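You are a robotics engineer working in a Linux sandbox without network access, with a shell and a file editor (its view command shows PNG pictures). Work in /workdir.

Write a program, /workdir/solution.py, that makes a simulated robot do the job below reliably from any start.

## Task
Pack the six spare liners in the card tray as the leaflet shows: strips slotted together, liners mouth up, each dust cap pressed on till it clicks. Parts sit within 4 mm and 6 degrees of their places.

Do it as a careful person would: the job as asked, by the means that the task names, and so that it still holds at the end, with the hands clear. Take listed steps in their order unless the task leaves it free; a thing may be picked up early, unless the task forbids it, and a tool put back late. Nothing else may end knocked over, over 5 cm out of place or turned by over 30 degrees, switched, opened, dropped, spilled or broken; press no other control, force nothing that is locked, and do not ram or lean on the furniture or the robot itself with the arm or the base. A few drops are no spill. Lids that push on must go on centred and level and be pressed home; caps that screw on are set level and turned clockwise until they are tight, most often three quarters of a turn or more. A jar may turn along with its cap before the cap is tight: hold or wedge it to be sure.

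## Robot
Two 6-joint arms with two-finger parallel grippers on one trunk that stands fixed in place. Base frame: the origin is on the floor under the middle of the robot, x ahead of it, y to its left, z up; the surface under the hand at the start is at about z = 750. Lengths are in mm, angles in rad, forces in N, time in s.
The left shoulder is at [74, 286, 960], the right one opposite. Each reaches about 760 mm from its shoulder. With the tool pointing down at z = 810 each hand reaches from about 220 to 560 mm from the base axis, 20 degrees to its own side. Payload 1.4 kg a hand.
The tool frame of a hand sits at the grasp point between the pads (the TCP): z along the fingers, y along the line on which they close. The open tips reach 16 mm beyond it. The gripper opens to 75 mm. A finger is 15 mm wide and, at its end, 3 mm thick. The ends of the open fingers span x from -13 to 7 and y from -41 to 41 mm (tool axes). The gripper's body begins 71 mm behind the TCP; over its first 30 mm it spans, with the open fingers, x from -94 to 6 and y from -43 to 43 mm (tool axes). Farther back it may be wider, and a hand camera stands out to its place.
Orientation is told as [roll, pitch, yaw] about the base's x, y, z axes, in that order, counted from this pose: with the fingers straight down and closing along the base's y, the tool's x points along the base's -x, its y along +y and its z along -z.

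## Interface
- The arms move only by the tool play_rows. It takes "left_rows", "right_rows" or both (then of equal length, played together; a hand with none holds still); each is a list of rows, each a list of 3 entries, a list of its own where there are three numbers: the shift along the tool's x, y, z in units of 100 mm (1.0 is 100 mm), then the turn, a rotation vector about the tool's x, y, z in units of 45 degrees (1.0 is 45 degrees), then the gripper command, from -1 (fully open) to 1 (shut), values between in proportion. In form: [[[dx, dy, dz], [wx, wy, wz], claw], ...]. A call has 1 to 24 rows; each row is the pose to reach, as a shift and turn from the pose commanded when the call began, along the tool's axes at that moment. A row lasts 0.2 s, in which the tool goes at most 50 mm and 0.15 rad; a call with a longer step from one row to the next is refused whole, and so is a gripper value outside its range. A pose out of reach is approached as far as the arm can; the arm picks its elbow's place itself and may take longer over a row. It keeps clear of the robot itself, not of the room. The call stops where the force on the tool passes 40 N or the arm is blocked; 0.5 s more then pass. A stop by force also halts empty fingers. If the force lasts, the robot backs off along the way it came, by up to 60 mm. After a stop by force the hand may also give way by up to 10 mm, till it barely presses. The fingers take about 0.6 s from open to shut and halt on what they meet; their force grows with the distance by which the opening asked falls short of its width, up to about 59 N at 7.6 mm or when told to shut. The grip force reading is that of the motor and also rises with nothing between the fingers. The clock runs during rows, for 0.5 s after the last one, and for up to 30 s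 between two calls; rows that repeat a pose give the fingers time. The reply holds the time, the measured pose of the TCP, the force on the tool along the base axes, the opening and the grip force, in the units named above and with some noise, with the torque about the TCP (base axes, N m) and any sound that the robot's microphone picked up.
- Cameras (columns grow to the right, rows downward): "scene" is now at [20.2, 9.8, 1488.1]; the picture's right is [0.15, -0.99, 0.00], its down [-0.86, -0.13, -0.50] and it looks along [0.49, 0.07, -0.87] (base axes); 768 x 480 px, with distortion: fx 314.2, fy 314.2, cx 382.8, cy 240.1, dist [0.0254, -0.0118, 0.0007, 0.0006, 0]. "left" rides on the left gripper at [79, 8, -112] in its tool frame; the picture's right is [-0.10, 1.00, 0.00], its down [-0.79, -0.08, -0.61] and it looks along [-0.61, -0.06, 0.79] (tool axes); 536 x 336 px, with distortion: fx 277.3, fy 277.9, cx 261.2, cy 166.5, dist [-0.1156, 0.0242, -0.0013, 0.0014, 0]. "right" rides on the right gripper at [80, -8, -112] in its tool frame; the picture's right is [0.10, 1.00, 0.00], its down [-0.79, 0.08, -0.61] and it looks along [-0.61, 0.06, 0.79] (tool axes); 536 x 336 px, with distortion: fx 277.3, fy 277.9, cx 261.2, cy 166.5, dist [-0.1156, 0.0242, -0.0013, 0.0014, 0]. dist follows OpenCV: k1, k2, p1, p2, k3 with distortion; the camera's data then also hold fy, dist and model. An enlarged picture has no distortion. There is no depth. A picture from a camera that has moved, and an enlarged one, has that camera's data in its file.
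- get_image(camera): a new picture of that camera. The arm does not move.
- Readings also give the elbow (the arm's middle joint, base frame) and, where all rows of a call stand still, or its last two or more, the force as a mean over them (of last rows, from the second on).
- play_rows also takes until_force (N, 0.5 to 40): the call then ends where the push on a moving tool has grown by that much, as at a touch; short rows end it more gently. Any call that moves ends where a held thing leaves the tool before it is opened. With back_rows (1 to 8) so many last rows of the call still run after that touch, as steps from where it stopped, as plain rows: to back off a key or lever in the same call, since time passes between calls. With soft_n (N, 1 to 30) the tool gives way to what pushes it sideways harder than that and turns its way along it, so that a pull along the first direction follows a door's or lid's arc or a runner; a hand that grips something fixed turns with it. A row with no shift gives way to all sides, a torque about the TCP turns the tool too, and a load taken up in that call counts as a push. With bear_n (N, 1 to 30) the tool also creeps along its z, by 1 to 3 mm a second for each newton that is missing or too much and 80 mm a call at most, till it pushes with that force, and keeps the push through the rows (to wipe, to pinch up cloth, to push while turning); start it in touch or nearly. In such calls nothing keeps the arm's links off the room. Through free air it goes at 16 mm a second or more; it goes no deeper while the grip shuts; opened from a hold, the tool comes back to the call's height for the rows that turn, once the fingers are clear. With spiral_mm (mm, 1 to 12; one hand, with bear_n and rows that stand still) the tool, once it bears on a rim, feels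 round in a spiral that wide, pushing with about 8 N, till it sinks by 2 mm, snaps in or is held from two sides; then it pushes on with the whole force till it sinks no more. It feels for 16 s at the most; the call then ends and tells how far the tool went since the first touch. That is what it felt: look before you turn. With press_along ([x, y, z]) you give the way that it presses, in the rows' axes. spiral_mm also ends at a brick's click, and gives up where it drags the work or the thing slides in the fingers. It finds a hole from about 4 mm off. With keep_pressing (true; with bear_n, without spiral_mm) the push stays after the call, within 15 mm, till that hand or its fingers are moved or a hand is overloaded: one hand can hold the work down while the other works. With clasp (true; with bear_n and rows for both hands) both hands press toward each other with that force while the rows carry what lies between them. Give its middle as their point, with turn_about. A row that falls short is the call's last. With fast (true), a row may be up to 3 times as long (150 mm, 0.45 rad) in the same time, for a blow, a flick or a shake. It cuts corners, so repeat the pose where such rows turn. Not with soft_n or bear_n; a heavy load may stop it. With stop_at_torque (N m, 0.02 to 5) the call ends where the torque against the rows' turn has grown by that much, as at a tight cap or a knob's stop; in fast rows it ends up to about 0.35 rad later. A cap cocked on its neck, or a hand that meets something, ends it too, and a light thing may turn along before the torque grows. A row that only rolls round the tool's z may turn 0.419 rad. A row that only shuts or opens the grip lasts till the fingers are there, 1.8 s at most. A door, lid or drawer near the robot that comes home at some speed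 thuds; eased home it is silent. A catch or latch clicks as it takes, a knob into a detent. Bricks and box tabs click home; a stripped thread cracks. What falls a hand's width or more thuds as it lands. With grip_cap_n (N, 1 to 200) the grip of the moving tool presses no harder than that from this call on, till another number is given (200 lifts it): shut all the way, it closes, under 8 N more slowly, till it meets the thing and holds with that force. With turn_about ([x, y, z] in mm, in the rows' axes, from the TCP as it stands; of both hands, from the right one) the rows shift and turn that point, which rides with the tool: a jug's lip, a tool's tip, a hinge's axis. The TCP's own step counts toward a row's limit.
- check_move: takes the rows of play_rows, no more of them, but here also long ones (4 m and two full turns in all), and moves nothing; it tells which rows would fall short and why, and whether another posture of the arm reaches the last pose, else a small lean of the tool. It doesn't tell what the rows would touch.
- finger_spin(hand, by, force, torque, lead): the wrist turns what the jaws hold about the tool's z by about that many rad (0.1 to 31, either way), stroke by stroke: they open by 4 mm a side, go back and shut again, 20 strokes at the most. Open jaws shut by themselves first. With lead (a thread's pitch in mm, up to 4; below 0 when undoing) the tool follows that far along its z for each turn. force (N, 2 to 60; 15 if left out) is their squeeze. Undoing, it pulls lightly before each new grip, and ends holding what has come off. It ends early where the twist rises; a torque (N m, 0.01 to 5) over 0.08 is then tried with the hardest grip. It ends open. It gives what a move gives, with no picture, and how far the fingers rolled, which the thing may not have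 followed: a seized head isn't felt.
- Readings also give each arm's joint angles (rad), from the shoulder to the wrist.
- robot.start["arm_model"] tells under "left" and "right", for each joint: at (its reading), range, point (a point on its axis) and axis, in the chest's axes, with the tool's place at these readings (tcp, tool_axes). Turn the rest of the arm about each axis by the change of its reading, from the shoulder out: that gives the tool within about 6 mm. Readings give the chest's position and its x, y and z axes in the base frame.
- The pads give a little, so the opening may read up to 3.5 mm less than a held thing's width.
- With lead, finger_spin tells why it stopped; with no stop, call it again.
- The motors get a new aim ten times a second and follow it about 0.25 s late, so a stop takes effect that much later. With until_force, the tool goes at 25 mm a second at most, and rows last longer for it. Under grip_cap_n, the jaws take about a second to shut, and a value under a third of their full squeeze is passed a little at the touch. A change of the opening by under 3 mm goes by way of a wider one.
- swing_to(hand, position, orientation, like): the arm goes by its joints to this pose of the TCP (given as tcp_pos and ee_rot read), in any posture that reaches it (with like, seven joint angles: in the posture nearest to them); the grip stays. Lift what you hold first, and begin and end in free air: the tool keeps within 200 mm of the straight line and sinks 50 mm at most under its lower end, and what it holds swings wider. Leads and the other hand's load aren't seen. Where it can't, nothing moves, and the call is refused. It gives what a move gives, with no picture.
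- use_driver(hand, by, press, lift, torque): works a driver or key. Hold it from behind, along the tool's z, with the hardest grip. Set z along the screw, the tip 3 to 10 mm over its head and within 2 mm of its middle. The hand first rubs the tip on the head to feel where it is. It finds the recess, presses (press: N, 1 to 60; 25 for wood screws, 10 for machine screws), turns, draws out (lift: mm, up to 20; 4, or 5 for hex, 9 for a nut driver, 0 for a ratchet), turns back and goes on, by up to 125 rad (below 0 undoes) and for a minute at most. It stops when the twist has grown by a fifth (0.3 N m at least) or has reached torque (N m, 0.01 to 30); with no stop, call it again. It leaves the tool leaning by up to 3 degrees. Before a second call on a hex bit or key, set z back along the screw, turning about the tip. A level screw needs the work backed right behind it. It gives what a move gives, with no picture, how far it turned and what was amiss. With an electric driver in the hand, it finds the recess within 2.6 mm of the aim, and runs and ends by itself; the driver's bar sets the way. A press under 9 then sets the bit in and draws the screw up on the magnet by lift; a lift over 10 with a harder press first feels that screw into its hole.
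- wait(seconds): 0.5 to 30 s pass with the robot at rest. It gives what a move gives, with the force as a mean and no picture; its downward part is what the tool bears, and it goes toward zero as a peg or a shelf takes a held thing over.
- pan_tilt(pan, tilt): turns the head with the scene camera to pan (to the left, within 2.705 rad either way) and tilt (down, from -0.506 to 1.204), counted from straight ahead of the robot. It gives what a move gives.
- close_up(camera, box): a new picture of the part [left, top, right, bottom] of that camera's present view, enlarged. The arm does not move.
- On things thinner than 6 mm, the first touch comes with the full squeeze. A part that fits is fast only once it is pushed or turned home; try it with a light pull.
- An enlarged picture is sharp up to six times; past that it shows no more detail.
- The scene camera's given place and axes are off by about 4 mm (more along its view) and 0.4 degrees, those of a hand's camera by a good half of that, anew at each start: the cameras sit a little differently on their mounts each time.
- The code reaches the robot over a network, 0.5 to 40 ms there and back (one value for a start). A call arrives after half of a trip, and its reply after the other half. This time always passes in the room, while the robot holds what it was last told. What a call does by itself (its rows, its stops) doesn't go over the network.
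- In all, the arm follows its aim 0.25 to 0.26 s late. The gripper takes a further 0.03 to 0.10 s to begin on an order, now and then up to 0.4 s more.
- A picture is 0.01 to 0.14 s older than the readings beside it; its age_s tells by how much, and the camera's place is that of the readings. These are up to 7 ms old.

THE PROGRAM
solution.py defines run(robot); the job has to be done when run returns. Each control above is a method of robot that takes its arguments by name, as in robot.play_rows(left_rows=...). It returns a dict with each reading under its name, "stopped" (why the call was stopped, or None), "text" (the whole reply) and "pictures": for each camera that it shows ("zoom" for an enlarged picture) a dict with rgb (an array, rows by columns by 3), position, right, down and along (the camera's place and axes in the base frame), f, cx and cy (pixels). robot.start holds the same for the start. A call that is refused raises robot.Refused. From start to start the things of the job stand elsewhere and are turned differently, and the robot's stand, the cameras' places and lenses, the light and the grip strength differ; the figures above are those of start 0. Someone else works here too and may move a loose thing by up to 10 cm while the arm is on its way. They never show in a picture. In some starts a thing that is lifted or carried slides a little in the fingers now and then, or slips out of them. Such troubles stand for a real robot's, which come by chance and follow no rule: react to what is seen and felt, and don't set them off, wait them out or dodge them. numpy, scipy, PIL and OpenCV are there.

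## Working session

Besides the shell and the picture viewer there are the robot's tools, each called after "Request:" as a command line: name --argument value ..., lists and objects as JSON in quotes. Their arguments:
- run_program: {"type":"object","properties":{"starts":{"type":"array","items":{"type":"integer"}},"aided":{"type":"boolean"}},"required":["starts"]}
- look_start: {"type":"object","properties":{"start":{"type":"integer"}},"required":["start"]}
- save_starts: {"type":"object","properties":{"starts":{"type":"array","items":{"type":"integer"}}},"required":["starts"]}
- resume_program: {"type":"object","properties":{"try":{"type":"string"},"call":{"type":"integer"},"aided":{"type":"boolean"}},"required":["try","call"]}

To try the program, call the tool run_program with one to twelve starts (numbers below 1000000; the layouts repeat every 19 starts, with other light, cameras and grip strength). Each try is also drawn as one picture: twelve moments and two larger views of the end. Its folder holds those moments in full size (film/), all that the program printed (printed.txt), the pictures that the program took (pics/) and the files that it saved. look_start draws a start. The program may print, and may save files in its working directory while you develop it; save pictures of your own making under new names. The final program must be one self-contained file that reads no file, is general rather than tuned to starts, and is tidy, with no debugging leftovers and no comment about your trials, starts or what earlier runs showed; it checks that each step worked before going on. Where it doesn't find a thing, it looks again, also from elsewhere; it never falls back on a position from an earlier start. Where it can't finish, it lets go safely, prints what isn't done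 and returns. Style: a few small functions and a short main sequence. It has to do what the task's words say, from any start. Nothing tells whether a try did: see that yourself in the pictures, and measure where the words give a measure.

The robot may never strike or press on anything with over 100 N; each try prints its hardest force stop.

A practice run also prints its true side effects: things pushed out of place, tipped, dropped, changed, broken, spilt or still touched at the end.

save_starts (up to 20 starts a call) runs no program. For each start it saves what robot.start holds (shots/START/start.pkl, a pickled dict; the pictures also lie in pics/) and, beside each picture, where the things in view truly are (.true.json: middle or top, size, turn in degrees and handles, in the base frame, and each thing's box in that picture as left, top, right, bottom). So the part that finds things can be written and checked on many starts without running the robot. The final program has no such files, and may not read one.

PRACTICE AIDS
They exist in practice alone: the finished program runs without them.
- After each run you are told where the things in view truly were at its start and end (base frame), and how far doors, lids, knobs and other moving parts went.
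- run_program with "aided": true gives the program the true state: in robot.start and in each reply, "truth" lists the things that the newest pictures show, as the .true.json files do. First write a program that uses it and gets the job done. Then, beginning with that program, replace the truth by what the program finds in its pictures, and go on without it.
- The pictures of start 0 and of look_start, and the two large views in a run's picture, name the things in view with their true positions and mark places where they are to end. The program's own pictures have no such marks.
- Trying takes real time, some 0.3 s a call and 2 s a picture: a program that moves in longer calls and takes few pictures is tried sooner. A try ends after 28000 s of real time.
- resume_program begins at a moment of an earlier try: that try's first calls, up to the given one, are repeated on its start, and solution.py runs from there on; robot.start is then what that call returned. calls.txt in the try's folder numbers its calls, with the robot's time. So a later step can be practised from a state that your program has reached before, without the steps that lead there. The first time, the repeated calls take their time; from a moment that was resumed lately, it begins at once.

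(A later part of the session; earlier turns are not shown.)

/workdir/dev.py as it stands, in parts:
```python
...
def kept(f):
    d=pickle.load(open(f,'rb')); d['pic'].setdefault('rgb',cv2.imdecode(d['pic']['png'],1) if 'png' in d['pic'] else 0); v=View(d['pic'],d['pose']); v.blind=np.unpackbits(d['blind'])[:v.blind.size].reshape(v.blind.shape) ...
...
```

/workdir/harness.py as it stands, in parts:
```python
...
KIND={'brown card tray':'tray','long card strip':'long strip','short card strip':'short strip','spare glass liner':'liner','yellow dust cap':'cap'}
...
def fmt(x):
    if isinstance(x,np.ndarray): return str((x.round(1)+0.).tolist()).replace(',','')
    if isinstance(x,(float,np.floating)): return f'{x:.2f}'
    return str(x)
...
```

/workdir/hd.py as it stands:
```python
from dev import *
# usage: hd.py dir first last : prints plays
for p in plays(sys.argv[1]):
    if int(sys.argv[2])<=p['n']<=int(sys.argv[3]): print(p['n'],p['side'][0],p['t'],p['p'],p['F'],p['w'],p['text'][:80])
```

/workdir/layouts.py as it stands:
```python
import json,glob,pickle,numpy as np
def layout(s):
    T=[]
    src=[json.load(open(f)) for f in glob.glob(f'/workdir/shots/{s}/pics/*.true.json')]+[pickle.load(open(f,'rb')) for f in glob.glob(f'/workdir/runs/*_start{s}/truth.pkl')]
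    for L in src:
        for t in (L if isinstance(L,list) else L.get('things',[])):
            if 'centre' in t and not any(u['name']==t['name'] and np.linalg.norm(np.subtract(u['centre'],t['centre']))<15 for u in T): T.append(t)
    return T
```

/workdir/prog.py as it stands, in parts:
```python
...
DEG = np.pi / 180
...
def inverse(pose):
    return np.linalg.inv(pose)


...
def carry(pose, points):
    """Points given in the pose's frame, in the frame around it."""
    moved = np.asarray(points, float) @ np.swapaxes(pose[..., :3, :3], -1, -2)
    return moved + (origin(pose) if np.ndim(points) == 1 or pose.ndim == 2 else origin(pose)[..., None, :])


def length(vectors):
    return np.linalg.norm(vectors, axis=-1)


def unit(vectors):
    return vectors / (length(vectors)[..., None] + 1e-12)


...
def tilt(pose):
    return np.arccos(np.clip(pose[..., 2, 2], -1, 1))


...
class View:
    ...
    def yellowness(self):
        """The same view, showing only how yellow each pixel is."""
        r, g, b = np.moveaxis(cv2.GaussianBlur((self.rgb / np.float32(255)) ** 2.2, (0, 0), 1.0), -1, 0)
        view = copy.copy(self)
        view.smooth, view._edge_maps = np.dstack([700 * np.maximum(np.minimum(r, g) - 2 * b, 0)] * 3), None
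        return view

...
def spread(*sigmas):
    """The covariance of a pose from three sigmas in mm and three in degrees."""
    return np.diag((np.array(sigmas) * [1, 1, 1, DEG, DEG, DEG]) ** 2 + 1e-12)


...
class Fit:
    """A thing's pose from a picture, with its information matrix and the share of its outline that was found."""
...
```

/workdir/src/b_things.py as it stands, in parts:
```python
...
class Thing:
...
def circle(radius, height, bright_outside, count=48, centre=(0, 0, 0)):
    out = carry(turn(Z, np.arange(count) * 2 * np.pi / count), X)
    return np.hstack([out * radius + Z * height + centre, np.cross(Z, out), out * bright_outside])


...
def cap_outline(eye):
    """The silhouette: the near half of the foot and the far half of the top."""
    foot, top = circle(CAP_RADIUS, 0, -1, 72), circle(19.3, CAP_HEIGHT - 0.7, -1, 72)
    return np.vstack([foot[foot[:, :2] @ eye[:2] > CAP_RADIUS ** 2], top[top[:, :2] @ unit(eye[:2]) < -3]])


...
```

```bash
cd /workdir; awk '/^PLAN.*liner/{exit} {print}' runs/030_start0/log.txt | grep -v '_cal\]' | ./lg 110 | head -120
```

```text
  [001_stock] missing [0, 0, 0, 0]
PLAN #60 t141
PLAN #60 t141 right long strip 1.17 [561 -318 756] -> [431 -75 753] pitch [15.3 15.1]
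  [016_see] [1.2 -1.5 0.2 0 0 -0.2] 0.90 127 err[-0.2 0.7 0] tilt 0/0
gripped 2.10 [-0.4 -2.8 3.7]
lifted 2.10 [0.1 -0.1 -6.4] [1.7 -0.9 -1.9]
  [017_tray] [1.5 0.3 -0.5 0.1 -0.2 0.2] 0.95 256 err[0.3 2.7 -0.5] tilt 0/0
  [018_far_tray] [-1.6 -0.1 0.4 -0.3 0.1 -0.2] 1.00 208 err[1 1.4 0.4] tilt 0/0
  [019_far_strip] [-0.6 -0.8 2.1 -0.2 0 -0.4] 0.98 205 err[0.6 1.9 2.8] tilt 0/0
found [-1.6 -0.6 1.1 -0.3 0.2 -0.1]
  [020_tray] [0.4 -0.1 0 0 -0.2 0.1] 0.97 250 err[0.2 3 0] tilt 0/0
rubbed [1.8 2.1] [-1 0.1] [-2.5 7.5]
  [021_tray] [-2.1 0.6 -0.3 0.2 -0.3 -0.8] 0.97 262 err[1.8 2 -0.3] tilt 0/0
ends 0 0 [2.8 3.1] [0.4 0.2] [-10.6 1.5]
rubbed [2.4 2.8] [-1.8 -1.1] [-16.3 -4.1]
  [022_tray] [-2.7 1.5 -0.4 0.2 -0.3 -0.6] 0.97 261 err[0.7 1.8 -0.4] tilt 0/0
ends 1 1 [0.3 0.3] [-0.1 0.4] [-18.3 -12.7]
  [023_tray] [-0.1 -0.2 -0.1 0.1 -0.3 -0.1] 0.96 259 err[0.9 2.8 -0.1] tilt 0/0
down [0.9 24.4 1.4 24.9] [0.7 -0.3 0.6]
  [024_tray] [0 -0.6 -0.4 0.1 -0.3 -0.3] 0.98 257 err[0.5 3 -0.4] tilt 0/0
down [1 8.5 1.3 7] [0.2 0.3 5.1]
  [025_tray] [-0.7 -0.4 -0.6 0.1 -0.5 -0.3] 0.99 256 err[0.1 2.5 -0.6] tilt 1/0
down [1.1 8 1 5.8] [-1.9 0.1 6.8]
  [026_tray] [-1 -0.3 -0.8 0 -0.5 -0.2] 0.98 256 err[0.8 1.7 -0.8] tilt 1/0
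down [1.4 8 0.7 6] [-3.1 0.7 7.2]
SETBACK #99 t218 the long strip does not go down to the floor @ put_strip
  [027_headtray] [-0.3 -0.5 0.1 -0.1 0 0.1] 1.00 394 err[1.3 1.8 0.1] tilt 0/0
  [028_stock] missing [0, 0, 0, 0]
PLAN #110 t233 right long strip 0.02 [15 0 57] tilt165 -> [433 -80 753] pitch [179.2 14.7]
  [029_tray] [-0.3 0 -0.3 0 -0.2 0] 0.94 256 err[1.5 1.5 -0.3] tilt 0/0
  [030_far_tray] [0.1 0.2 0.4 -0.3 0.1 0] 0.98 206 err[1.1 1.5 0.4] tilt 0/0
  [031_far_strip] [2.3 -1.9 -7.1 -0.2 -0.9 -0.1] 0.98 216 err[-0.2 1.3 2.4] tilt 1/1
found [2.6 -0.7 -8 -0.3 -0.7 -0.1]
  [032_tray] [0 0.4 0 0 -0.3 0] 0.95 255 err[1.1 1.3 0] tilt 0/0
rubbed [1.2 1.4] [-1.1 0.2] [-1.4 8.4]
  [033_tray] [-0.2 0.1 -0.5 0.2 -0.3 -0.2] 0.97 261 err[1.1 2.1 -0.5] tilt 0/0
ends 0 0 [0.3 0.6] [0.1 1.1] [-5 6.1]
rubbed [1.2 1.5] [-4 -2.3] [-3.8 6.1]
  [034_tray] [-1.2 0 -0.7 0.1 -0.4 0.1] 0.96 258 err[1.7 2 -0.7] tilt 0/0
ends 1 0 [0 0.3] [-3.4 -2.3] [-5.8 5.5]
rubbed [0.6 0.9] [-3.4 -2.4] [-5.7 5.4]
  [035_tray] [-1.3 1.8 -0.5 0.2 -0.3 0.7] 0.98 261 err[0.6 1.1 -0.5] tilt 0/0
ends 2 1 [-1.1 -1.1] [-1 -0.2] [-8.7 -5.2]
rubbed [-0.9 -0.5] [-1.5 -0.4] [-11.6 -0.2]
  [036_tray] [-1.7 -0.3 -0.8 0.1 -0.3 0.4] 0.97 259 err[1.7 1.7 -0.8] tilt 0/0
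ends 3 1 [-1.5 -1.4] [-1.3 -1] [-12.7 -8.6]
  [037_tray] [-0.8 -0.3 -0.9 0.1 -0.3 0] 0.98 260 err[1.3 1.2 -0.9] tilt 0/0
down [-0.4 31.4 -0.5 31] [-1.4 2.1 4.8]
  [038_tray] [-1.9 -0.2 -1 0.1 -0.3 0.3] 0.98 258 err[1.3 1.6 -1] tilt 0/0
down [0 23 1 23.1] [-2.5 1.6 14.5]
  [039_tray] [-2.6 -0.4 -2 0.2 -0.4 0.2] 0.98 255 err[1.9 1.5 -2] tilt 0/0
down [0.7 22.3 1.1 24.1] [-2.8 0.7 13.8]
  [040_tray] [-0.6 -0.1 -2.1 0.2 -0.2 0] 0.99 258 err[1.2 1.1 -2.1] tilt 0/0
down [1 22 1.3 24.7] [-1.7 0.7 14.4]
SETBACK #144 t307 the long strip does not go down to the floor @ put_strip
  [041_headtray] [0.6 0 0 -0.1 0 0.2] 1.00 394 err[0.8 1.6 0] tilt 0/0
  [042_stock] missing [0, 0, 0, 0]
PLAN #154 t321 right long strip 0.07 [19 0 64] tilt165 -> [437 -89 753] pitch [179.2 15.4]
  [043_tray] [1 0.2 -0.2 0 -0.2 0.2] 0.94 257 err[0.2 2.4 -0.2] tilt 0/0
  [044_far_tray] [-1.3 0 0.3 -0.3 0.1 -0.3] 1.00 209 err[0.6 1.4 0.3] tilt 0/0
  [045_far_strip] [17.7 -1 6.3 -0.1 -15.8 -0.2] 0.97 177 err[0.7 1.4 2.1] tilt 16/16
found [16.8 -0.4 5.8 -0.3 -15.6 0.1]
  [046_tray] [-1.7 0.9 -0.6 0.1 -0.2 -0.2] 0.96 220 err[0.3 0.5 -0.6] tilt 0/0
rubbed [0.2 0.4] [-3.7 -2.3] [-7 3.1]
  [047_tray] [0.2 2.1 -0.6 0 -0.3 -1.2] 0.97 258 err[1.3 1.7 -0.6] tilt 0/0
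ends 0 0 [0.7 1.2] [-0.7 -0.7] [-14.6 -1]
rubbed [-0.8 -0.3] [-5 -3.2] [-22.8 -8.2]
  [048_tray] [0.3 4.1 -0.6 0.1 -0.4 -0.8] 0.96 270 err[0.5 1.2 -0.6] tilt 0/0
ends 1 1 [0.2 0.3] [-1.5 -0.8] [-20.7 -14.6]
  [049_tray] [0.2 0.9 -0.4 0 -0.4 -0.5] 0.97 267 err[0.5 2.9 -0.4] tilt 0/0
down [-0.7 19.6 -0.6 19.7] [1.8 0.6 0.4]
  [050_tray] [0.3 0.5 -0.1 -0.1 -0.3 -0.2] 0.98 273 err[-0.1 2.9 -0.1] tilt 0/0
down [-1.6 2.4 -0.8 2.9] [1.7 -0.9 7.2]
DONE long strip err[0.9 3.1 -17] tilt 0/0
STATE 180 374.4
PLAN #180 t374 right short strip 0.75 [471 -318 756] -> [415 -63 753] pitch [19.9 20]
  [051_see] [-1.6 -1.8 -0.2 0.3 0 -0.1] 0.99 97 err[-0.7 3.2 0] tilt 0/0
gripped 1.80 [1.3 -0.7 1.4]
lifted 1.80 [-1 -0.2 -4] [0.6 0.2 -0.9]
  [052_tray] [0 1.4 -0.6 0 -0.1 -0.2] 0.97 173 err[0.6 3.4 -0.6] tilt 0/0
  [053_far_tray] [-1.7 0 0.2 -0.2 0 -0.1] 1.00 257 err[1.2 1.8 0.2] tilt 0/0
  [054_far_strip] [-3.7 0.8 2.1 0.1 0.4 -0.2] 0.89 141 err[0.8 1.1 1.2] tilt 1/1
found [-4.8 -0.2 0.8 -0.1 0.3 0]
  [055_tray] [-3 0.3 -0.3 -0.1 -0.1 -0.4] 0.99 192 err[1.5 0.5 -0.3] tilt 0/0
rubbed [0.8 1.2] [-2 -1.5] [0.5 10.3]
  [056_tray] [3.4 0.9 -0.4 -0.1 -0.2 0.1] 0.98 182 err[0.3 2.2 -0.5] tilt 0/0
ends 0 0 [1.6 2.2] [-0.1 -0.4] [-12.6 -0.8]
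rubbed [1.2 1.7] [-1.6 -1.2] [-14 -2.4]
  [057_tray] [1.9 3 -0.2 -0.1 -0.2 -0.5] 0.99 192 err[-0.2 2.7 -0.2] tilt 0/0
ends 1 1 [-1.1 -1] [-0.1 0.2] [-12.8 -7.4]
  [058_tray] [0.2 -0.1 -0.2 -0.1 -0.2 -0.3] 0.99 183 err[-0.2 2 -0.2] tilt 0/0
down [0.2 24.1 0.4 24.9] [-2.7 -1.8 -1.4]
  [059_tray] [0.4 1.3 -0.2 -0.2 -0.2 0] 0.98 179 err[0.4 1.8 -0.2] tilt 0/0
down [0 1.7 0.1 1.9] [0.6 0.9 2.9]
DONE short strip err[1.5 1.7 -24] tilt 0/1
STATE 218 446
PLAN #218 t446 right short strip 0.75 [516 -318 756] -> [434 -123 753] pitch [19.9 20]
  [060_see] [-0.9 -1.2 -0.2 0.4 0 -0.1] 0.94 92 err[-0.1 2.6 -0.2] tilt 0/0
gripped 1.80 [1.3 -1.4 2.1]
lifted 1.80 [-0.9 -0.9 -7.3] [0.1 0.1 -1.2]
  [061_tray] [0.5 1.4 -0.7 0 0 0.1] 0.94 181 err[0 1.8 -0.7] tilt 0/0
  [062_far_tray] [-0.6 -1 0 -0.2 -0.1 0] 1.00 275 err[1.1 1.6 0] tilt 0/0
  [063_far_strip] [-3.3 -0.1 2.4 0 0.3 -0.1] 0.79 129 err[0.6 1.9 1.5] tilt 1/1
found [-3.2 -0.3 0.9 0 0.2 0]
  [064_tray] [-2.3 0 -0.9 0 0.1 -0.4] 0.96 176 err[0.9 -0.3 -0.9] tilt 0/0
rubbed [1.8 2.1] [-0.3 0.4] [0.7 10]
  [065_tray] [1.6 0.5 -0.5 -0.1 -0.1 0] 1.00 154 err[-0.2 0.9 -0.5] tilt 0/0
ends 0 0 [2.1 2.6] [0.1 -0.3] [-11.3 0.3]
rubbed [2.6 3.1] [-0.7 -0.2] [-13.5 -2.2]
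  [066_tray] [1 3.2 -0.5 0 0 -0.4] 0.91 157 err[-0.5 1.6 -0.5] tilt 0/0
ends 1 1 [-0.5 -0.4] [-0.1 -0.2] [-13.4 -7.9]
  [067_tray] [0.2 -0.3 -0.4 0 0 -0.1] 0.99 153 err[-0.3 1.9 -0.4] tilt 0/0
down [0.3 23.8 0.6 24] [-1.8 -1.1 0.3]
  [068_tray] [-0.3 0.4 -0.3 0 -0.1 -0.4] 0.93 136 err[0.4 1.4 -0.3] tilt 0/0
down [-0.3 1.7 -0.1 2.8] [1 0.1 4.6]
DONE short strip err[0.8 1.4 -23] tilt 0/0
STATE 255 512.8
```

View /workdir/runs/030_start0/film.png

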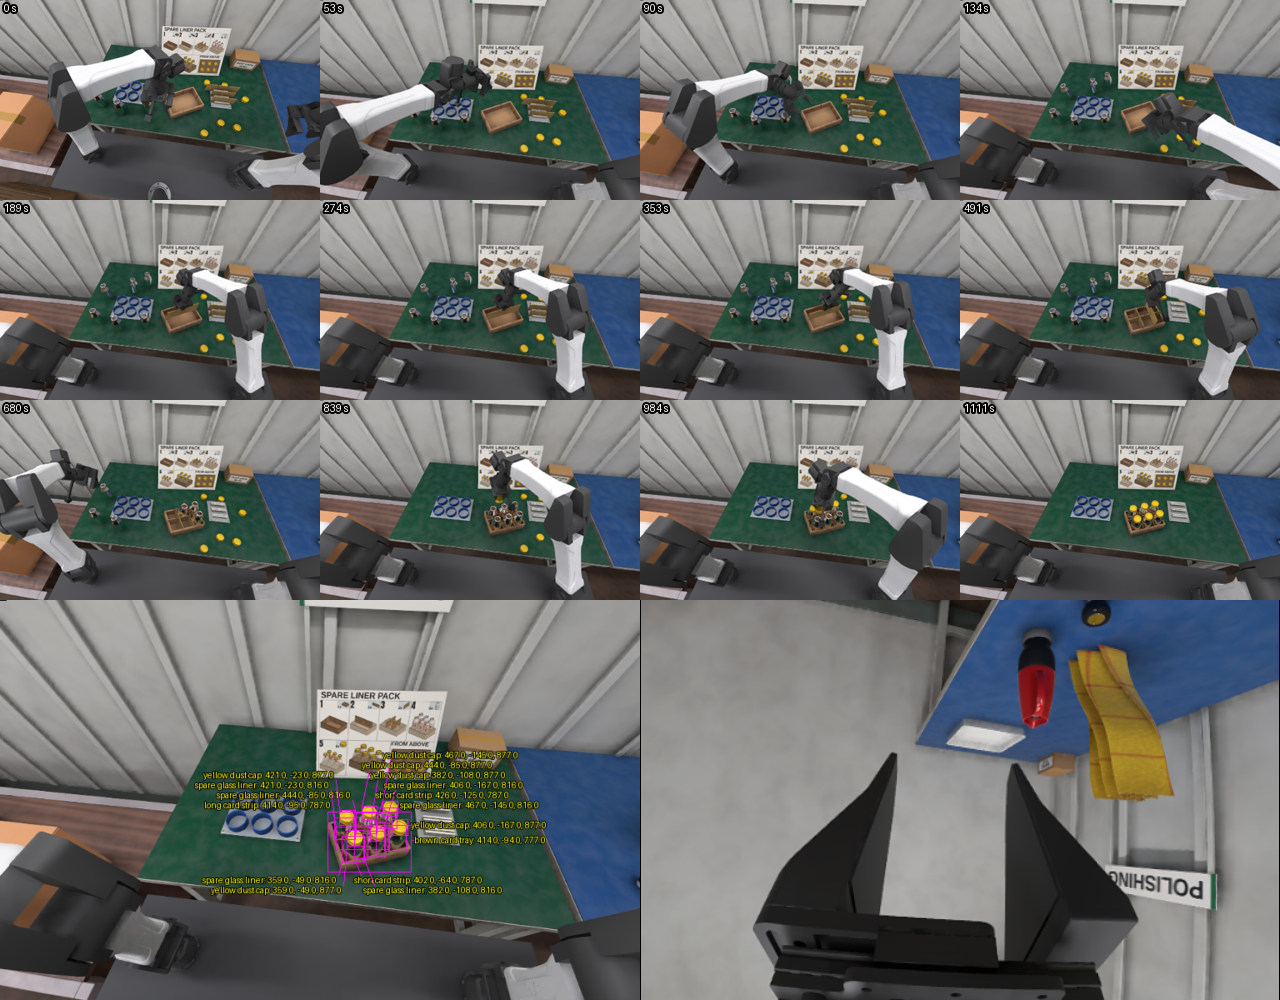

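```bash
cd /workdir && tail -22 runs/030_start3/log.txt | ./lg 130; n=$(grep -m1 SETBACK runs/030_start3/log.txt | sed 's/.*#\([0-9]*\).*/\1/'); python3 hd.py runs/030_start3 $((n-6)) $n; echo; grep -h -A1 '_held\]' runs/030_start*/log.txt | grep -B1 ' 5[0-9]\.[0-9]*$' | grep -v '^--' | paste - - | sed 's/\[[0-9]*_held\] \[[^]]*\]//' | ./lg 130
```

```text
stage (-4, -3, 10) [-0.9 4.3 7.8] False
stage (0, -4, 0) [-0.9 1.4 6.5] False
stage (0, -8.5, 0) [-2 0.4 2.4] False
   ! 403 heard: snap
press 5 [-1.8 -2.5 -1.5] True
DONE cap err[-14.9 -8.4 -46] tilt 0/0
STATE 406 822.2
PLAN #406 t822 right cap 0.01 [442 -370 750] -> [402 31 870] pitch [15 15]
  [073_see] [-3.4 -3.4 0 0 0 0] 0.95 61 err[-8.6 0.3 -0.5] tilt 0/0
gripped 38.40 [0 -0.9 1.8]
lifted 38.40 [-0.8 -0.8 -1.9] [-0.6 1.5 -1.5]
  [074_held] [-0.4 -2.5 -7.1 7 -1.9 0] 0.71 39 err[-1.2 7.3 -4.8] tilt 7/1
slide [-2.9 0.3 7.9 0 7.3 0] 38.40
  [075_lip] [3.2 -1.8 2.8 -0.2 0.1 0] 0.90 65 err[-4.2 3.4 2.3] tilt 0/0
stage (4, -1.5, 10) [0.7 2.7 10.8] False
stage (-4, -3, 10) [-0.6 -3.3 7] False
stage (0, -4, 0) [-0.8 -1.1 7.2] False
stage (0, -8.5, 0) [0.9 -0.5 1.9] False
press 5 [0.9 0.8 -1.2] False
press 10 [1.5 0.6 -2.5] False
SETBACK #431 t872 row 1 steps farther than a row can; nothing moved @ put_cap line_to follow drive play call call _answer
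END 433 873.8 65
425 r 860.3 [397.1, 24.6, 907.5] [-0.1, -0.1, 1.9] 38.4 
426 r 863.2 [401.5, 29.2, 903.8] [-2.2, -3.7, -1.6] 38.4 
427 r 867.3 [403.0, 29.6, 905.7] [-3.1, -1.9, -1.0] 38.4 
428 r 869.3 [401.4, 30.1, 900.4] [-0.9, -1.2, 0.5] 38.4 
429 r 870.8 [400.9, 29.0, 897.3] [0.5, -0.1, 4.3] 38.4 
430 r 872.3 [400.5, 29.5, 896.0] [0.8, 1.0, 10.2] 38.4 

   0.80 41 err[5.7 -3.2 4] tilt 1/1	slide [-3.7 -0.9 2.3 0.3 0.7 -0.4] 55.80
   0.68 38 err[5.1 0.9 0.6] tilt 2/1	slide [-3.1 0.9 2.1 -0.6 1.6 0.3] 56.10
   0.75 41 err[5.6 1 -0.4] tilt 2/1	slide [-1.3 0.7 3.8 -0.5 -0.9 0.3] 55.80
   0.80 45 err[4.5 1.8 2.1] tilt 2/2	slide [-1.5 0.2 2 1.2 1 -1] 55.80
   0.74 40 err[1.4 2.1 0.3] tilt 2/0	slide [-0.6 0.3 0.4 -0.6 -1.6 0.3] 56.10
   0.78 42 err[3.6 1.1 2] tilt 1/2	slide [0.3 0.5 0.3 0.7 -0.5 -0.4] 55.80
   0.82 27 err[-1.3 1.2 5.2] tilt 2/0	slide [-1.3 -0.2 -3 0.3 -1.4 -0.2] 55.50
   0.61 66 err[15.8 15.6 -2.8] tilt 8/1	slide [-9.1 0.1 8.1 1.5 -8.1 -0.5] 55.80
   0.85 47 err[0.3 -1.8 1.7] tilt 3/1	slide [0.9 -0.6 -1.1 0 2.6 0] 56.00
   0.93 50 err[-4.2 0.3 3.1] tilt 0/1	slide [1 0 0.4 -0.1 0.4 0.1] 55.50
   0.73 41 err[0.1 0.1 0.8] tilt 4/1	slide [1.7 -0.8 1.4 0 -4 0] 55.00
   0.81 44 err[-2.4 1.5 2.4] tilt 3/1	slide [-2.7 -0.5 0.4 0.6 -2.8 -0.3] 56.00
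   0.80 44 err[11.2 -13.8 2.5] tilt 2/1	slide [-5.8 -1.2 5.7 -0.2 -1.1 0.2] 55.70
   0.76 42 err[7.9 -9.9 0.7] tilt 3/1	slide [0.4 -0.3 1 -0.1 -2.7 0.1] 55.90
   0.65 36 err[9 -9.2 0.5] tilt 1/0	slide [2.8 0.9 -0.5 -0.2 -0.7 0.1] 55.90
   0.64 35 err[9.3 -7.4 0.8] tilt 2/1	slide [-2 -0.5 1.7 -0.3 2.1 0.2] 56.10
   0.81 44 err[8.7 -7.5 1.2] tilt 2/1	slide [2.2 0.7 -1.4 0 -2 0] 55.90
   0.64 35 err[7.2 -8.7 -0.2] tilt 4/1	slide [-0.7 -1.2 2.1 -0.6 -3.4 0.4] 55.90
   0.73 32 err[-1.4 0.9 2.6] tilt 3/2	slide [-1.7 -0.5 -2.8 -0.7 -2 0.7] 55.90
   0.87 48 err[-1.9 1 2.5] tilt 2/1	slide [1.2 0.2 0 -0.3 1.9 0.2] 55.00
   0.86 48 err[-2.5 -0.2 1.4] tilt 5/1	slide [1.1 0 -0.1 0.7 -5.1 -0.4] 55.90
   0.70 38 err[-4.8 3 0.7] tilt 3/0	slide [0.4 0.1 -1.9 -0.6 -3.4 0.3] 56.20
   0.65 35 err[0.3 0.6 -1.3] tilt 2/0	slide [-2.6 0.3 3.9 0.1 2.2 -0.1] 55.40
   0.65 34 err[-2.3 1.5 1.7] tilt 2/1	slide [-3.8 0 0.7 0.9 2.2 -0.5] 55.20
```

```bash
cd /workdir && grep -E 'PLAN|SETBACK|DONE|stock|   !' runs/030_start16/log.txt | ./lg 130 | head -60; grep -B6 -A14 -m1 'SETBACK' runs/030_start16/log.txt | ./lg 110
```

```text
  [001_stock] missing [0, 0, 0, 0]
PLAN #63 t142
PLAN #63 t142 right long strip 0.33 [567 -327 756] -> [446 -99 753] pitch [14.9 15.2]
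DONE long strip err[6.3 -7.6 -23] tilt 0/0
PLAN #100 t211 right short strip 0.75 [477 -326 756] -> [479 -96 753] pitch [19.9 20]
DONE short strip err[7.2 -5.3 -20] tilt 0/0
PLAN #132 t272 right short strip 0.75 [522 -327 756] -> [412 -91 753] pitch [20.2 20]
SETBACK #166 t328 the short strip does not go down to the floor @ put_strip
  [046_stock] missing [0, 0, 0, 0]
PLAN #177 t342 right short strip 0.00 [42 0 40] tilt159 -> [405 -96 753] pitch [179.2 20.6]
DONE short strip err[6.7 -4.4 -22] tilt 0/0
PLAN #201 t392 left liner 0.27 [632 348 750] -> [494 -139 753] pitch [45 45]
DONE liner err[5.3 -6.8 -90.5] tilt 0/1
PLAN #228 t447 left liner 0.45 [613 66 750] -> [500 -77 753] pitch [35 35]
DONE liner err[11.4 57.8 -0.5] tilt 0/0
PLAN #251 t488 right liner 0.20 [464 30 750] -> [416 -122 753] pitch [30 30]
DONE liner err[-58.8 -1.3 -0.5] tilt 0/0
PLAN #276 t542 left liner 0.20 [464 403 750] -> [422 -58 753] pitch [30 30]
SETBACK #288 t568 the liner slipped out of the fingers @ fetch pick_up
  [066_stock] missing [0, 0, 0, 0]
PLAN #297 t575 left liner 0.20 [469 404 750] -> [422 -57 753] pitch [30 30]
DONE liner err[-57.2 -0.5 -0.5] tilt 0/0
PLAN #321 t626 right liner 0.20 [312 180 750] -> [351 -117 753] pitch [30 30]
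DONE liner err[-54.9 -4 -0.5] tilt 0/0
PLAN #348 t683 left liner 0.20 [326 333 750] -> [357 -51 753] pitch [30 30]
DONE liner err[-54.9 -3.2 -0.5] tilt 0/0
PLAN #370 t730 right cap 0.01 [337 -216 750] -> [486 -63 870] pitch [15 15]
   ! 394 heard: snap
DONE cap err[-5.4 -11.8 -47] tilt 0/0
PLAN #397 t788 right cap 0.00 [312 58 750] -> [480 -128 870] pitch [10 10]
   ! 420 heard: snap
DONE cap err[0.8 -21.6 -50] tilt 0/0
PLAN #423 t838 right cap 0.00 [487 -469 750] -> [421 -57 870] pitch [10 10]
   ! 444 heard: snap
DONE cap err[1.8 -19 -44] tilt 0/1
PLAN #447 t885 right cap 0.14 [274 -182 750] -> [415 -122 870] pitch [0.8 0.8]
   ! 471 heard: snap
DONE cap err[5 6.2 -45] tilt 0/0
PLAN #474 t935 right cap 0.48 [353 -504 750] -> [356 -51 870] pitch [35 35]
   ! 497 heard: snap
DONE cap err[0.1 -21.2 -44] tilt 0/1
SETBACK #500 t985 no arm can carry the next part @ fetch
  [092_stock] missing [0, 0, 0, 0]
SETBACK #510 t996 no arm can carry the next part @ fetch
  [094_stock] missing [0, 0, 0, 0]
SETBACK #518 t1004 no arm can carry the next part @ fetch
  [096_stock] missing [0, 0, 0, 0]
SETBACK #525 t1011 no arm can carry the next part @ fetch
  [098_stock] missing [0, 0, 0, 0]
SETBACK #531 t1011 no arm can carry the next part @ fetch
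  [100_stock] missing [0, 0, 0, 0]
  [042_tray] [-0.7 0 0.8 0.3 -0.1 -0.1] 0.91 120 err[6.9 -4 0.8] tilt 0/0
down [0 6.3 1 7] [-1.2 -1 8.4]
  [043_tray] [-0.5 -0.2 -0.3 0.2 0 -0.2] 0.88 106 err[6.3 -5.1 -0.3] tilt 0/0
down [1.2 6.7 1.3 7.2] [0 0.3 9.4]
  [044_tray] [0.2 -0.1 -0.3 0.2 0 0.2] 0.89 107 err[6.5 -5.2 -0.3] tilt 0/0
down [1.4 6.3 2.3 6.8] [0.2 -0.2 11.8]
SETBACK #166 t328 the short strip does not go down to the floor @ put_strip
  [045_headtray] [-1.4 -3.1 0 -0.1 -0.1 -0.6] 0.93 311 err[6.9 -6 0] tilt 0/0
  [046_stock] missing [0, 0, 0, 0]
PLAN #177 t342 right short strip 0.00 [42 0 40] tilt159 -> [405 -96 753] pitch [179.2 20.6]
  [047_tray] [0.8 1 -0.1 0.2 0 0] 0.97 153 err[7.9 -5.3 -0.1] tilt 0/0
  [048_far_tray] [0 -1.1 0.1 -0.2 -0.6 0] 0.96 206 err[7.5 -6.2 0.1] tilt 1/0
  [049_far_strip] [-1.2 -1.9 -9.7 0.5 3.6 -0.3] 0.95 143 err[6.4 -6.7 0.8] tilt 4/4
found [-1.6 -0.5 -9.7 -0.1 4 -0.2]
  [050_tray] [-1.1 0.4 0.2 0.2 0 0.1] 0.91 148 err[6.8 -4.8 0.2] tilt 0/0
rubbed [0.8 1.2] [-0.4 0.8] [0 9.4]
  [051_tray] [0.4 0 0.1 0.3 0 0] 0.97 156 err[7.2 -4.9 0.1] tilt 0/0
ends 0 0 [2.9 3.5] [0.9 1.4] [-9.4 2.3]
rubbed [4.8 5.2] [-2.3 -0.9] [-14.9 -4]
  [052_tray] [-2.6 -5.7 0.8 0.4 0 -1.1] 0.81 151 err[8.3 -5.5 0.8] tilt 0/0
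ends 1 1 [-0.3 -0.2] [-0.1 -0.5] [-16.4 -11.2]
```

```bash
cd /workdir && for s in 0 3 13 16; do ls -l --time-style=full-iso runs/030_start$s/k/001*.jpg runs/030_start$s/log.txt runs/030_start$s/film.png| awk '{printf "%s ", substr($7,1,8)}'; echo; done; grep -h -A1 '_held\]' runs/030_start*/log.txt | grep -B1 ' 3[0-9]\.[0-9]*$' | grep -v '^--' | paste - - | sed 's/_held\] \[[^]]*\]//' | ./lg 130; cat show.py; python3 show.py v/a.png 2 0.8 runs/030_start3/k/074_held.pkl runs/030_start3/k/071_held.pkl runs/030_start3/k/068_held.pkl runs/030_start3/k/065_held.pkl
```

```text
00:00:00 03:12:56 03:39:15 
00:00:00 03:13:01 03:33:28 
00:00:00 03:12:59 03:40:43 
00:00:00 03:12:52 03:38:03 
  [088 0.87 45 err[-0.3 1.3 0.5] tilt 1/1	slide [0.9 0 -1 -0.6 0.3 0.2] 37.80
  [091 0.87 40 err[-0.3 2.1 0.8] tilt 1/1	slide [-1.8 0.1 -2.7 -0.6 0.7 0.1] 38.40
  [094 0.80 40 err[1.6 2 -1.9] tilt 1/1	slide [0.9 0.5 0.3 -0.5 -0.2 0.1] 38.10
  [097 0.82 37 err[0.6 0.8 2.4] tilt 2/1	slide [-1 0.2 -2 0 -1.1 0] 38.40
  [100 0.77 40 err[1.6 4.4 -1.6] tilt 2/1	slide [-3.5 -0.8 5.4 -0.4 2.1 0.2] 37.50
  [103 1.00 53 err[-1.1 5 2.1] tilt 0/0	slide [-0.4 0.3 0.5 0.1 -0.1 -0.1] 37.50
  [062 1.00 49 err[0 3.3 0.7] tilt 2/0	slide [-0.6 0.1 -0.9 -0.1 1.8 0] 37.80
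  [064 0.94 47 err[1.1 2 0.5] tilt 1/2	slide [0.1 0 -0.3 -0.1 0.4 0] 37.80
  [067 0.82 42 err[-1.2 3.8 2.7] tilt 1/1	slide [-0.3 0.3 -1.7 0.1 0.6 0] 38.20
  [070 1.00 45 err[0.2 3.8 1.2] tilt 1/1	slide [-1.3 0.2 -1.3 -0.5 0.7 0.1] 38.00
  [073 0.91 42 err[-0.6 4.3 1.9] tilt 1/0	slide [-2 0.2 -2.7 -0.2 -0.6 0] 38.50
  [076 0.51 27 err[-1.6 4.1 -1] tilt 1/2	slide [-4.1 2.5 2.2 -0.5 -0.1 0.2] 38.80
  [078 0.56 29 err[-3.5 6 -2.2] tilt 2/2	slide [-0.4 0.5 1.3 -0.2 -1.5 0.1] 38.50
  [080 0.67 34 err[-4.3 9.2 -3.8] tilt 3/2	slide [-1.3 0 3.1 -0.3 -2.3 0.1] 38.50
  [082 0.72 38 err[-4.1 10.4 -6.3] tilt 4/3	slide [-0.1 0 2.7 -0.2 -4 0.1] 38.80
  [086 0.71 35 err[-4.7 8.7 -6.4] tilt 3/7	slide [0.1 -2.8 -1.3 0.7 3.3 -0.1] 38.80
  [088 0.78 39 err[-2 5.4 -2] tilt 3/2	slide [1.7 0.2 -4.8 0.6 3.1 -0.2] 38.80
  [091 0.74 34 err[-0.6 2.4 3.5] tilt 2/0	slide [-2.5 0 -1.6 -0.1 1.9 0] 38.00
  [077 0.94 46 err[5.9 -7 1.3] tilt 0/0	slide [1.6 0.8 -4.4 0.1 0.6 0] 38.40
  [080 0.94 46 err[7.8 -9.4 1.4] tilt 0/0	slide [1.4 0.7 -3.2 -0.5 0.4 0.1] 38.20
  [083 0.96 50 err[7 -6.3 1.8] tilt 1/1	slide [0.2 1 -1.4 0.1 1 0] 38.40
  [086 0.96 47 err[8.6 -6 1.2] tilt 3/0	slide [-0.5 0.9 -1 -0.1 2.4 0] 37.70
  [089 0.98 49 err[6.2 -7.9 3.5] tilt 1/1	slide [1 1 -1.1 0.4 0.1 -0.3] 38.00
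  [062 0.90 47 err[-7.6 4.2 2.9] tilt 1/0	slide [2.1 0.6 -4.3 -0.4 -0.8 0.2] 38.90
  [065 0.98 45 err[-5.4 5 1.8] tilt 1/1	slide [-1.8 0.5 -0.8 0.6 1.1 0] 38.20
  [068 1.00 47 err[-6.7 2.1 2.4] tilt 1/2	slide [-2.5 0.1 -1.8 0.2 -0.2 -0.1] 37.90
  [071 0.90 44 err[-6.2 1.6 1] tilt 0/0	slide [0.4 -0.1 -3.2 -0.4 0.2 0.1] 38.60
  [074 0.71 39 err[-1.2 7.3 -4.8] tilt 7/1	slide [-2.9 0.3 7.9 0 7.3 0] 38.40
"""show.py out cols scale pkl... : redraws kept fits enlarged"""
from dev import *
out,cols,k=sys.argv[1],int(sys.argv[2]),float(sys.argv[3]); ims=[]
for f in sys.argv[4:]:
    v,d=kept(f); s=k*768/v.rgb.shape[1]; im=cv2.resize(v.rgb[...,::-1],None,fx=s,fy=s,interpolation=cv2.INTER_CUBIC if s>1 else cv2.INTER_AREA)
    for t in d['things']: draw(im,v,t,others=[o for o in d['others'] if o.kind!='trunk'],k=s,outline=lip_outline if '_lip' in f else None)
    cv2.putText(im,f.split('start')[1][:-4],(4,14),0,.45,(255,255,255),1); ims.append(im)
h,w=np.max([i.shape[:2] for i in ims],0); M=np.zeros((-(-len(ims)//cols)*h,cols*w,3),np.uint8)
for i,im in enumerate(ims): M[i//cols*h:,i%cols*w:][:im.shape[0],:im.shape[1]]=im
cv2.imwrite(out,M)
```

View /workdir/v/a.png

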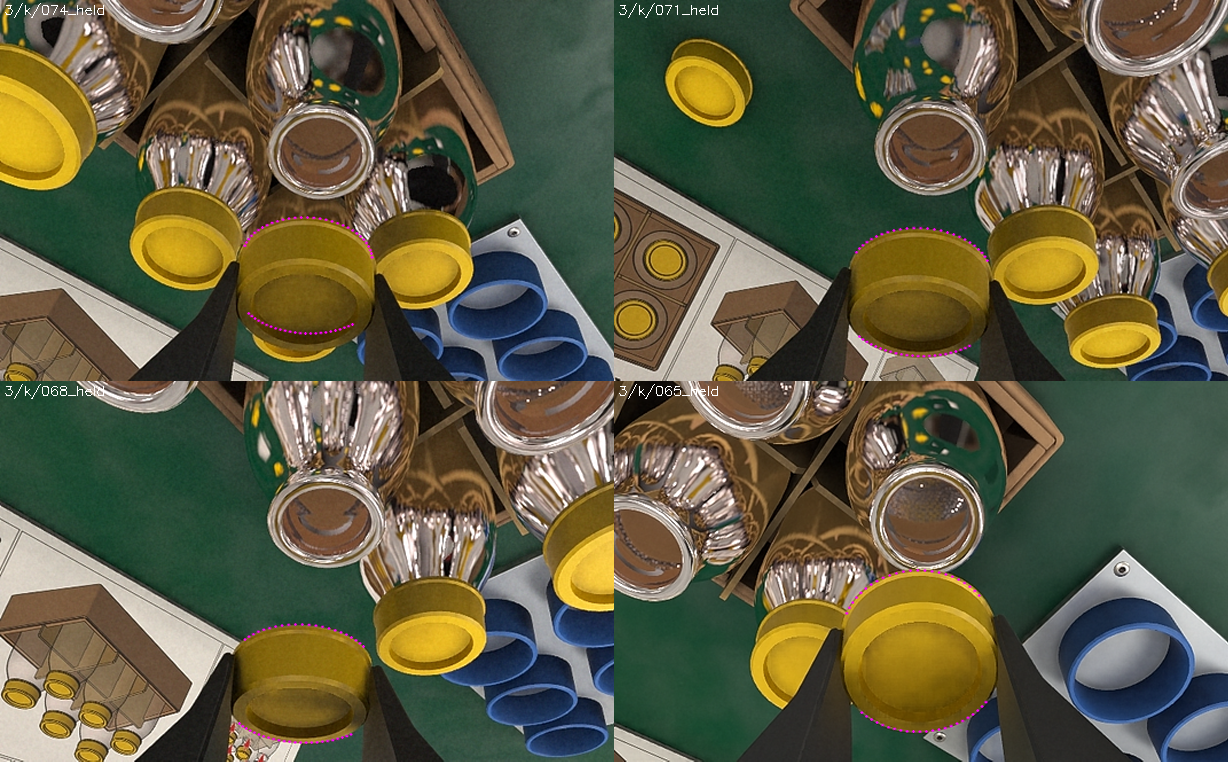

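```bash
cd /workdir && cat > t.py <<'E'
from dev import *
import harness
from harness import KIND
def err(d,kind,pose,mid):
    T=[t for t in d['truth'] if KIND.get(t['name'])==kind]; p=carry(pose,mid*Z); t=min(T,key=lambda t:length(t['centre']-p)); return p-t['centre'],t['tilt']
def ol(eye): return np.vstack([cap_outline(eye),circle(14.7,15,0,40)])
def ol2(eye):
    top=circle(18.4,15,0,60)
    return np.vstack([cap_outline(eye),circle(14.7,15,0,40),top[top[:,:2]@unit(eye[:2])>3]])
for f in sorted(glob.glob('runs/030*/k/*held.pkl')):
    v,d=kept(f)
    if d['things'][0].kind!='cap': continue
    g=f[:-12]+'%03d_lip.pkl'%(int(f[-12:-9])+1); _,dl=kept(g); le=err(dl,'liner',dl['things'][0].pose,62.5)[0]
    th=Thing('cap',d['prior']); held=inverse(v.tool)@th.pose; o=f[14:-9]
    cov=spread(2,2,2,.1,.1,0); y=inverse(held)[:3,1]; cov[3:,3:]+=np.outer(y,y)*(4*DEG)**2
    for view,l in ((v.yellowness(),cap_outline),(v.yellowness(),ol),(v,lambda e:ol(e)*[1,1,1,1,1,1,0,0,0])):
        fit=Fit(view,th,cov,outline=l); e,t=err(d,'cap',fit.pose,7.5); o+=f' | {fit.support:.2f} {harness.fmt(e-le)} {tilt(fit.pose)/DEG:.0f}/{t}'
    print(o)
E
python3 t.py | ./lg 140
```

```text
0/k/088 | 0.83 [-1.1 -1.3 -1.1] 0/1 | 0.80 [-2.4 -2.1 0.8] 0/1 | 0.98 [-2.4 -1.9 0.7] 1/1
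0/k/091 | 0.87 [-1.7 0.3 -0.9] 0/1 | 0.75 [-2.4 -0.2 0.1] 1/1 | 0.99 [-3.1 -0.5 1.2] 1/1
0/k/094 | 0.78 [-0.1 0.9 -2.7] 0/1 | 0.68 [-1.1 0 -1.2] 2/1 | 0.95 [-2.1 -0.4 0.4] 1/1
0/k/097 | 0.81 [-1.3 0.5 0.6] 2/1 | 0.83 [-2.3 0.4 1.5] 1/1 | 0.89 [-2.2 0.4 1.5] 1/1
0/k/100 | 0.71 [0.9 -2.7 -0.1] 4/1 | 0.62 [0.8 -2.4 -0.4] 4/1 | 0.85 [1.1 -2.3 0.5] 1/1
0/k/103 | 1.00 [-2.3 2.8 1.2] 0/0 | 0.97 [-2.3 2.7 1.1] 0/0 | 0.96 [-2.7 3.1 1.4] 0/0
13/k/062 | 1.00 [-0.4 -1.2 -1.6] 1/0 | 0.79 [-1.2 -1.4 -0.5] 3/0 | 1.00 [-1.9 -1.6 0.8] 2/0
13/k/064 | 0.90 [-1.2 0.1 -1.1] 1/2 | 0.76 [-1.5 -0.1 -0.6] 0/2 | 0.94 [-2.4 -0.3 0.8] 1/2
13/k/067 | 0.83 [-0.8 -0.5 -0.1] 0/1 | 0.87 [-1.7 -0.7 1.1] 2/1 | 0.91 [-2.1 -0.7 1.6] 2/1
13/k/070 | 0.98 [-0.4 0.8 -0.3] 0/1 | 0.89 [-1.2 1.4 1] 1/1 | 1.00 [-1.4 1.7 1.5] 1/1
13/k/073 | 0.91 [-1.2 1.4 -0.1] 1/0 | 0.78 [-1.8 1.7 1] 1/0 | 0.88 [-2.4 2.1 2.1] 1/0
13/k/076 | 0.70 [1.1 -0.3 -0.6] 0/2 | 0.67 [1.2 -0.5 -0.5] 1/2 | 0.85 [1.2 -1.2 0.2] 1/2
13/k/078 | 0.55 [-2.5 2.2 -3.6] 1/2 | 0.63 [0.9 -0.1 -1.2] 2/2 | 0.66 [0.8 1.9 -2.3] 5/2
13/k/080 | 0.60 [-3.4 3.8 -4.2] 1/2 | 0.48 [-3.6 4.7 -5] 3/2 | 0.70 [0.2 3.9 -3.4] 6/2
13/k/082 | 0.69 [-3.7 5.8 -8.3] 3/3 | 0.59 [-3.6 5.1 -7.7] 2/3 | 0.71 [0.2 3.2 -5.4] 4/3
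13/k/086 | 0.70 [-4.3 5.6 -9.8] 2/7 | 0.51 [-4.5 4.6 -9.3] 3/7 | 0.64 [-2.5 3.7 -6.1] 1/7
13/k/088 | 0.67 [-2.3 1.9 -6.1] 0/2 | 0.54 [-3.4 2.6 -7.2] 0/2 | 0.52 [-3.2 3.3 -7.2] 2/2
13/k/091 | 0.76 [0.4 -1.4 1.4] 2/0 | 0.76 [0.3 -1.7 2.1] 0/0 | 0.85 [0.2 -2 2.4] 1/0
16/k/077 | 0.94 [-1.3 -1.2 -1.1] 1/0 | 0.87 [-2.3 -1.7 0.1] 1/0 | 0.94 [-2.5 -1.7 0.4] 1/0
16/k/080 | 0.86 [0 -0.7 -1.5] 2/0 | 0.93 [-0.3 -1.4 -0.4] 0/0 | 0.94 [-0.6 -2 0.1] 0/0
16/k/083 | 0.94 [-1.3 -0.5 -0.2] 1/1 | 0.84 [-1.5 -0.8 0.3] 2/1 | 0.95 [-1.7 -1.4 1.3] 1/1
16/k/086 | 0.98 [0.5 0.9 -0.7] 2/0 | 0.80 [0.6 0.9 -0.8] 2/0 | 0.90 [0.4 1.5 0.5] 2/0
16/k/089 | 0.98 [-1.8 -2.2 0.5] 1/1 | 0.87 [-1.7 -2.1 0.4] 1/1 | 0.71 [0 -0.5 -0.9] 3/1
3/k/062 | 1.00 [-0.8 -0.9 0.5] 2/0 | 0.87 [-2.3 -2.4 2.2] 0/0 | 0.90 [1.5 1 -0.6] 1/0
3/k/065 | 0.96 [0 -0.4 -0.8] 1/1 | 0.83 [-0.7 -0.6 0.6] 1/1 | 0.93 [-1 -0.8 0.9] 1/1
3/k/068 | 1.00 [-2 -1.5 0.2] 0/2 | 0.95 [-2.6 -2.3 0.9] 0/2 | 0.94 [-2.1 -2 0.7] 0/2
3/k/071 | 0.90 [-0.4 -0.8 -1.6] 1/0 | 0.91 [-1.6 -2.3 0.2] 1/0 | 0.94 [-1.4 -2 0.1] 0/0
3/k/074 | 0.67 [1.9 2.8 -5.5] 8/1 | 0.68 [1.8 2.7 -5.3] 8/1 | 0.85 [1.8 2.5 -0.6] 1/1
```

```bash
cd /workdir && python3 show.py v/a.png 3 0.55 runs/030_start13/k/0{76,78,82,86,91}_held.pkl runs/030_start0/k/100_held.pkl; sed -n '/076_held/,$p' runs/030_start13/log.txt | ./lg 100 | grep -v slide | head -32
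```

```text
  [076_held] [-3.8 3.8 -0.2 0 0.6 0] 0.51 27 err[-1.6 4.1 -1] tilt 1/2
  [077_lip] [-1.6 2.1 2.9 0.3 0.1 0] 0.88 63 err[0.3 1.3 2.4] tilt 0/0
stage (4, -1.5, 10) [0.7 -4.9 6.7] False
stage (-4, -3, 10) [-2.1 0.4 4.9] False
stage (0, -4, 0) [-1 0.8 5.6] False
stage (0, -8.5, 0) [-1.6 1.3 5.3] False
press 5 [-2.7 -0.5 4.6] False
press 10 [-3.7 -1.7 3.4] False
  [078_held] [-1 1.2 -0.8 1.4 0.6 0] 0.56 29 err[-3.5 6 -2.2] tilt 2/2
  [079_lip] [-2.8 3.2 2.5 0.1 0.1 0] 0.79 57 err[-0.8 2.8 2] tilt 0/0
stage (4, -1.5, 10) [1.2 -3.5 7.6] False
stage (-4, -3, 10) [-1.8 1.6 5] False
stage (0, -4, 0) [0.4 1.5 5.5] False
stage (0, -8.5, 0) [0.6 2.4 5.1] False
press 5 [-0.5 1.4 4.4] False
press 10 [-1.3 -0.2 3.5] False
  [080_held] [-1 3 -1.9 2.1 0.9 0] 0.67 34 err[-4.3 9.2 -3.8] tilt 3/2
  [081_lip] [-2.6 3.4 2.7 0.2 0.1 0] 0.85 61 err[-0.6 2.8 2.2] tilt 0/0
stage (4, -1.5, 10) [0.7 -4.5 8.5] False
stage (-4, -3, 10) [-3.8 2.5 4.6] False
stage (0, -4, 0) [0.1 0.3 4.4] False
stage (0, -8.5, 0) [0.6 2.5 3.6] False
press 5 [0.1 1.6 2.8] False
press 10 [-0.9 0.4 1.2] False
  [082_held] [-0.7 2.4 -1.6 3.8 1.3 0] 0.72 38 err[-4.1 10.4 -6.3] tilt 4/3
  [083_lip] [-2.2 3.2 3.5 0.4 0 0] 0.86 62 err[-0.3 3.4 3] tilt 0/0
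stage (4, -1.5, 10) [1.4 -3.2 6.3] False
stage (-4, -3, 10) [-2.7 3.1 3.4] False
stage (0, -4, 0) [0.3 2 4.7] False
stage (0, -8.5, 0) [0.5 1.1 1.6] False
press 5 [0.1 0.8 0.2] False
press 10 [-0.7 -0.2 -0.8] False
```

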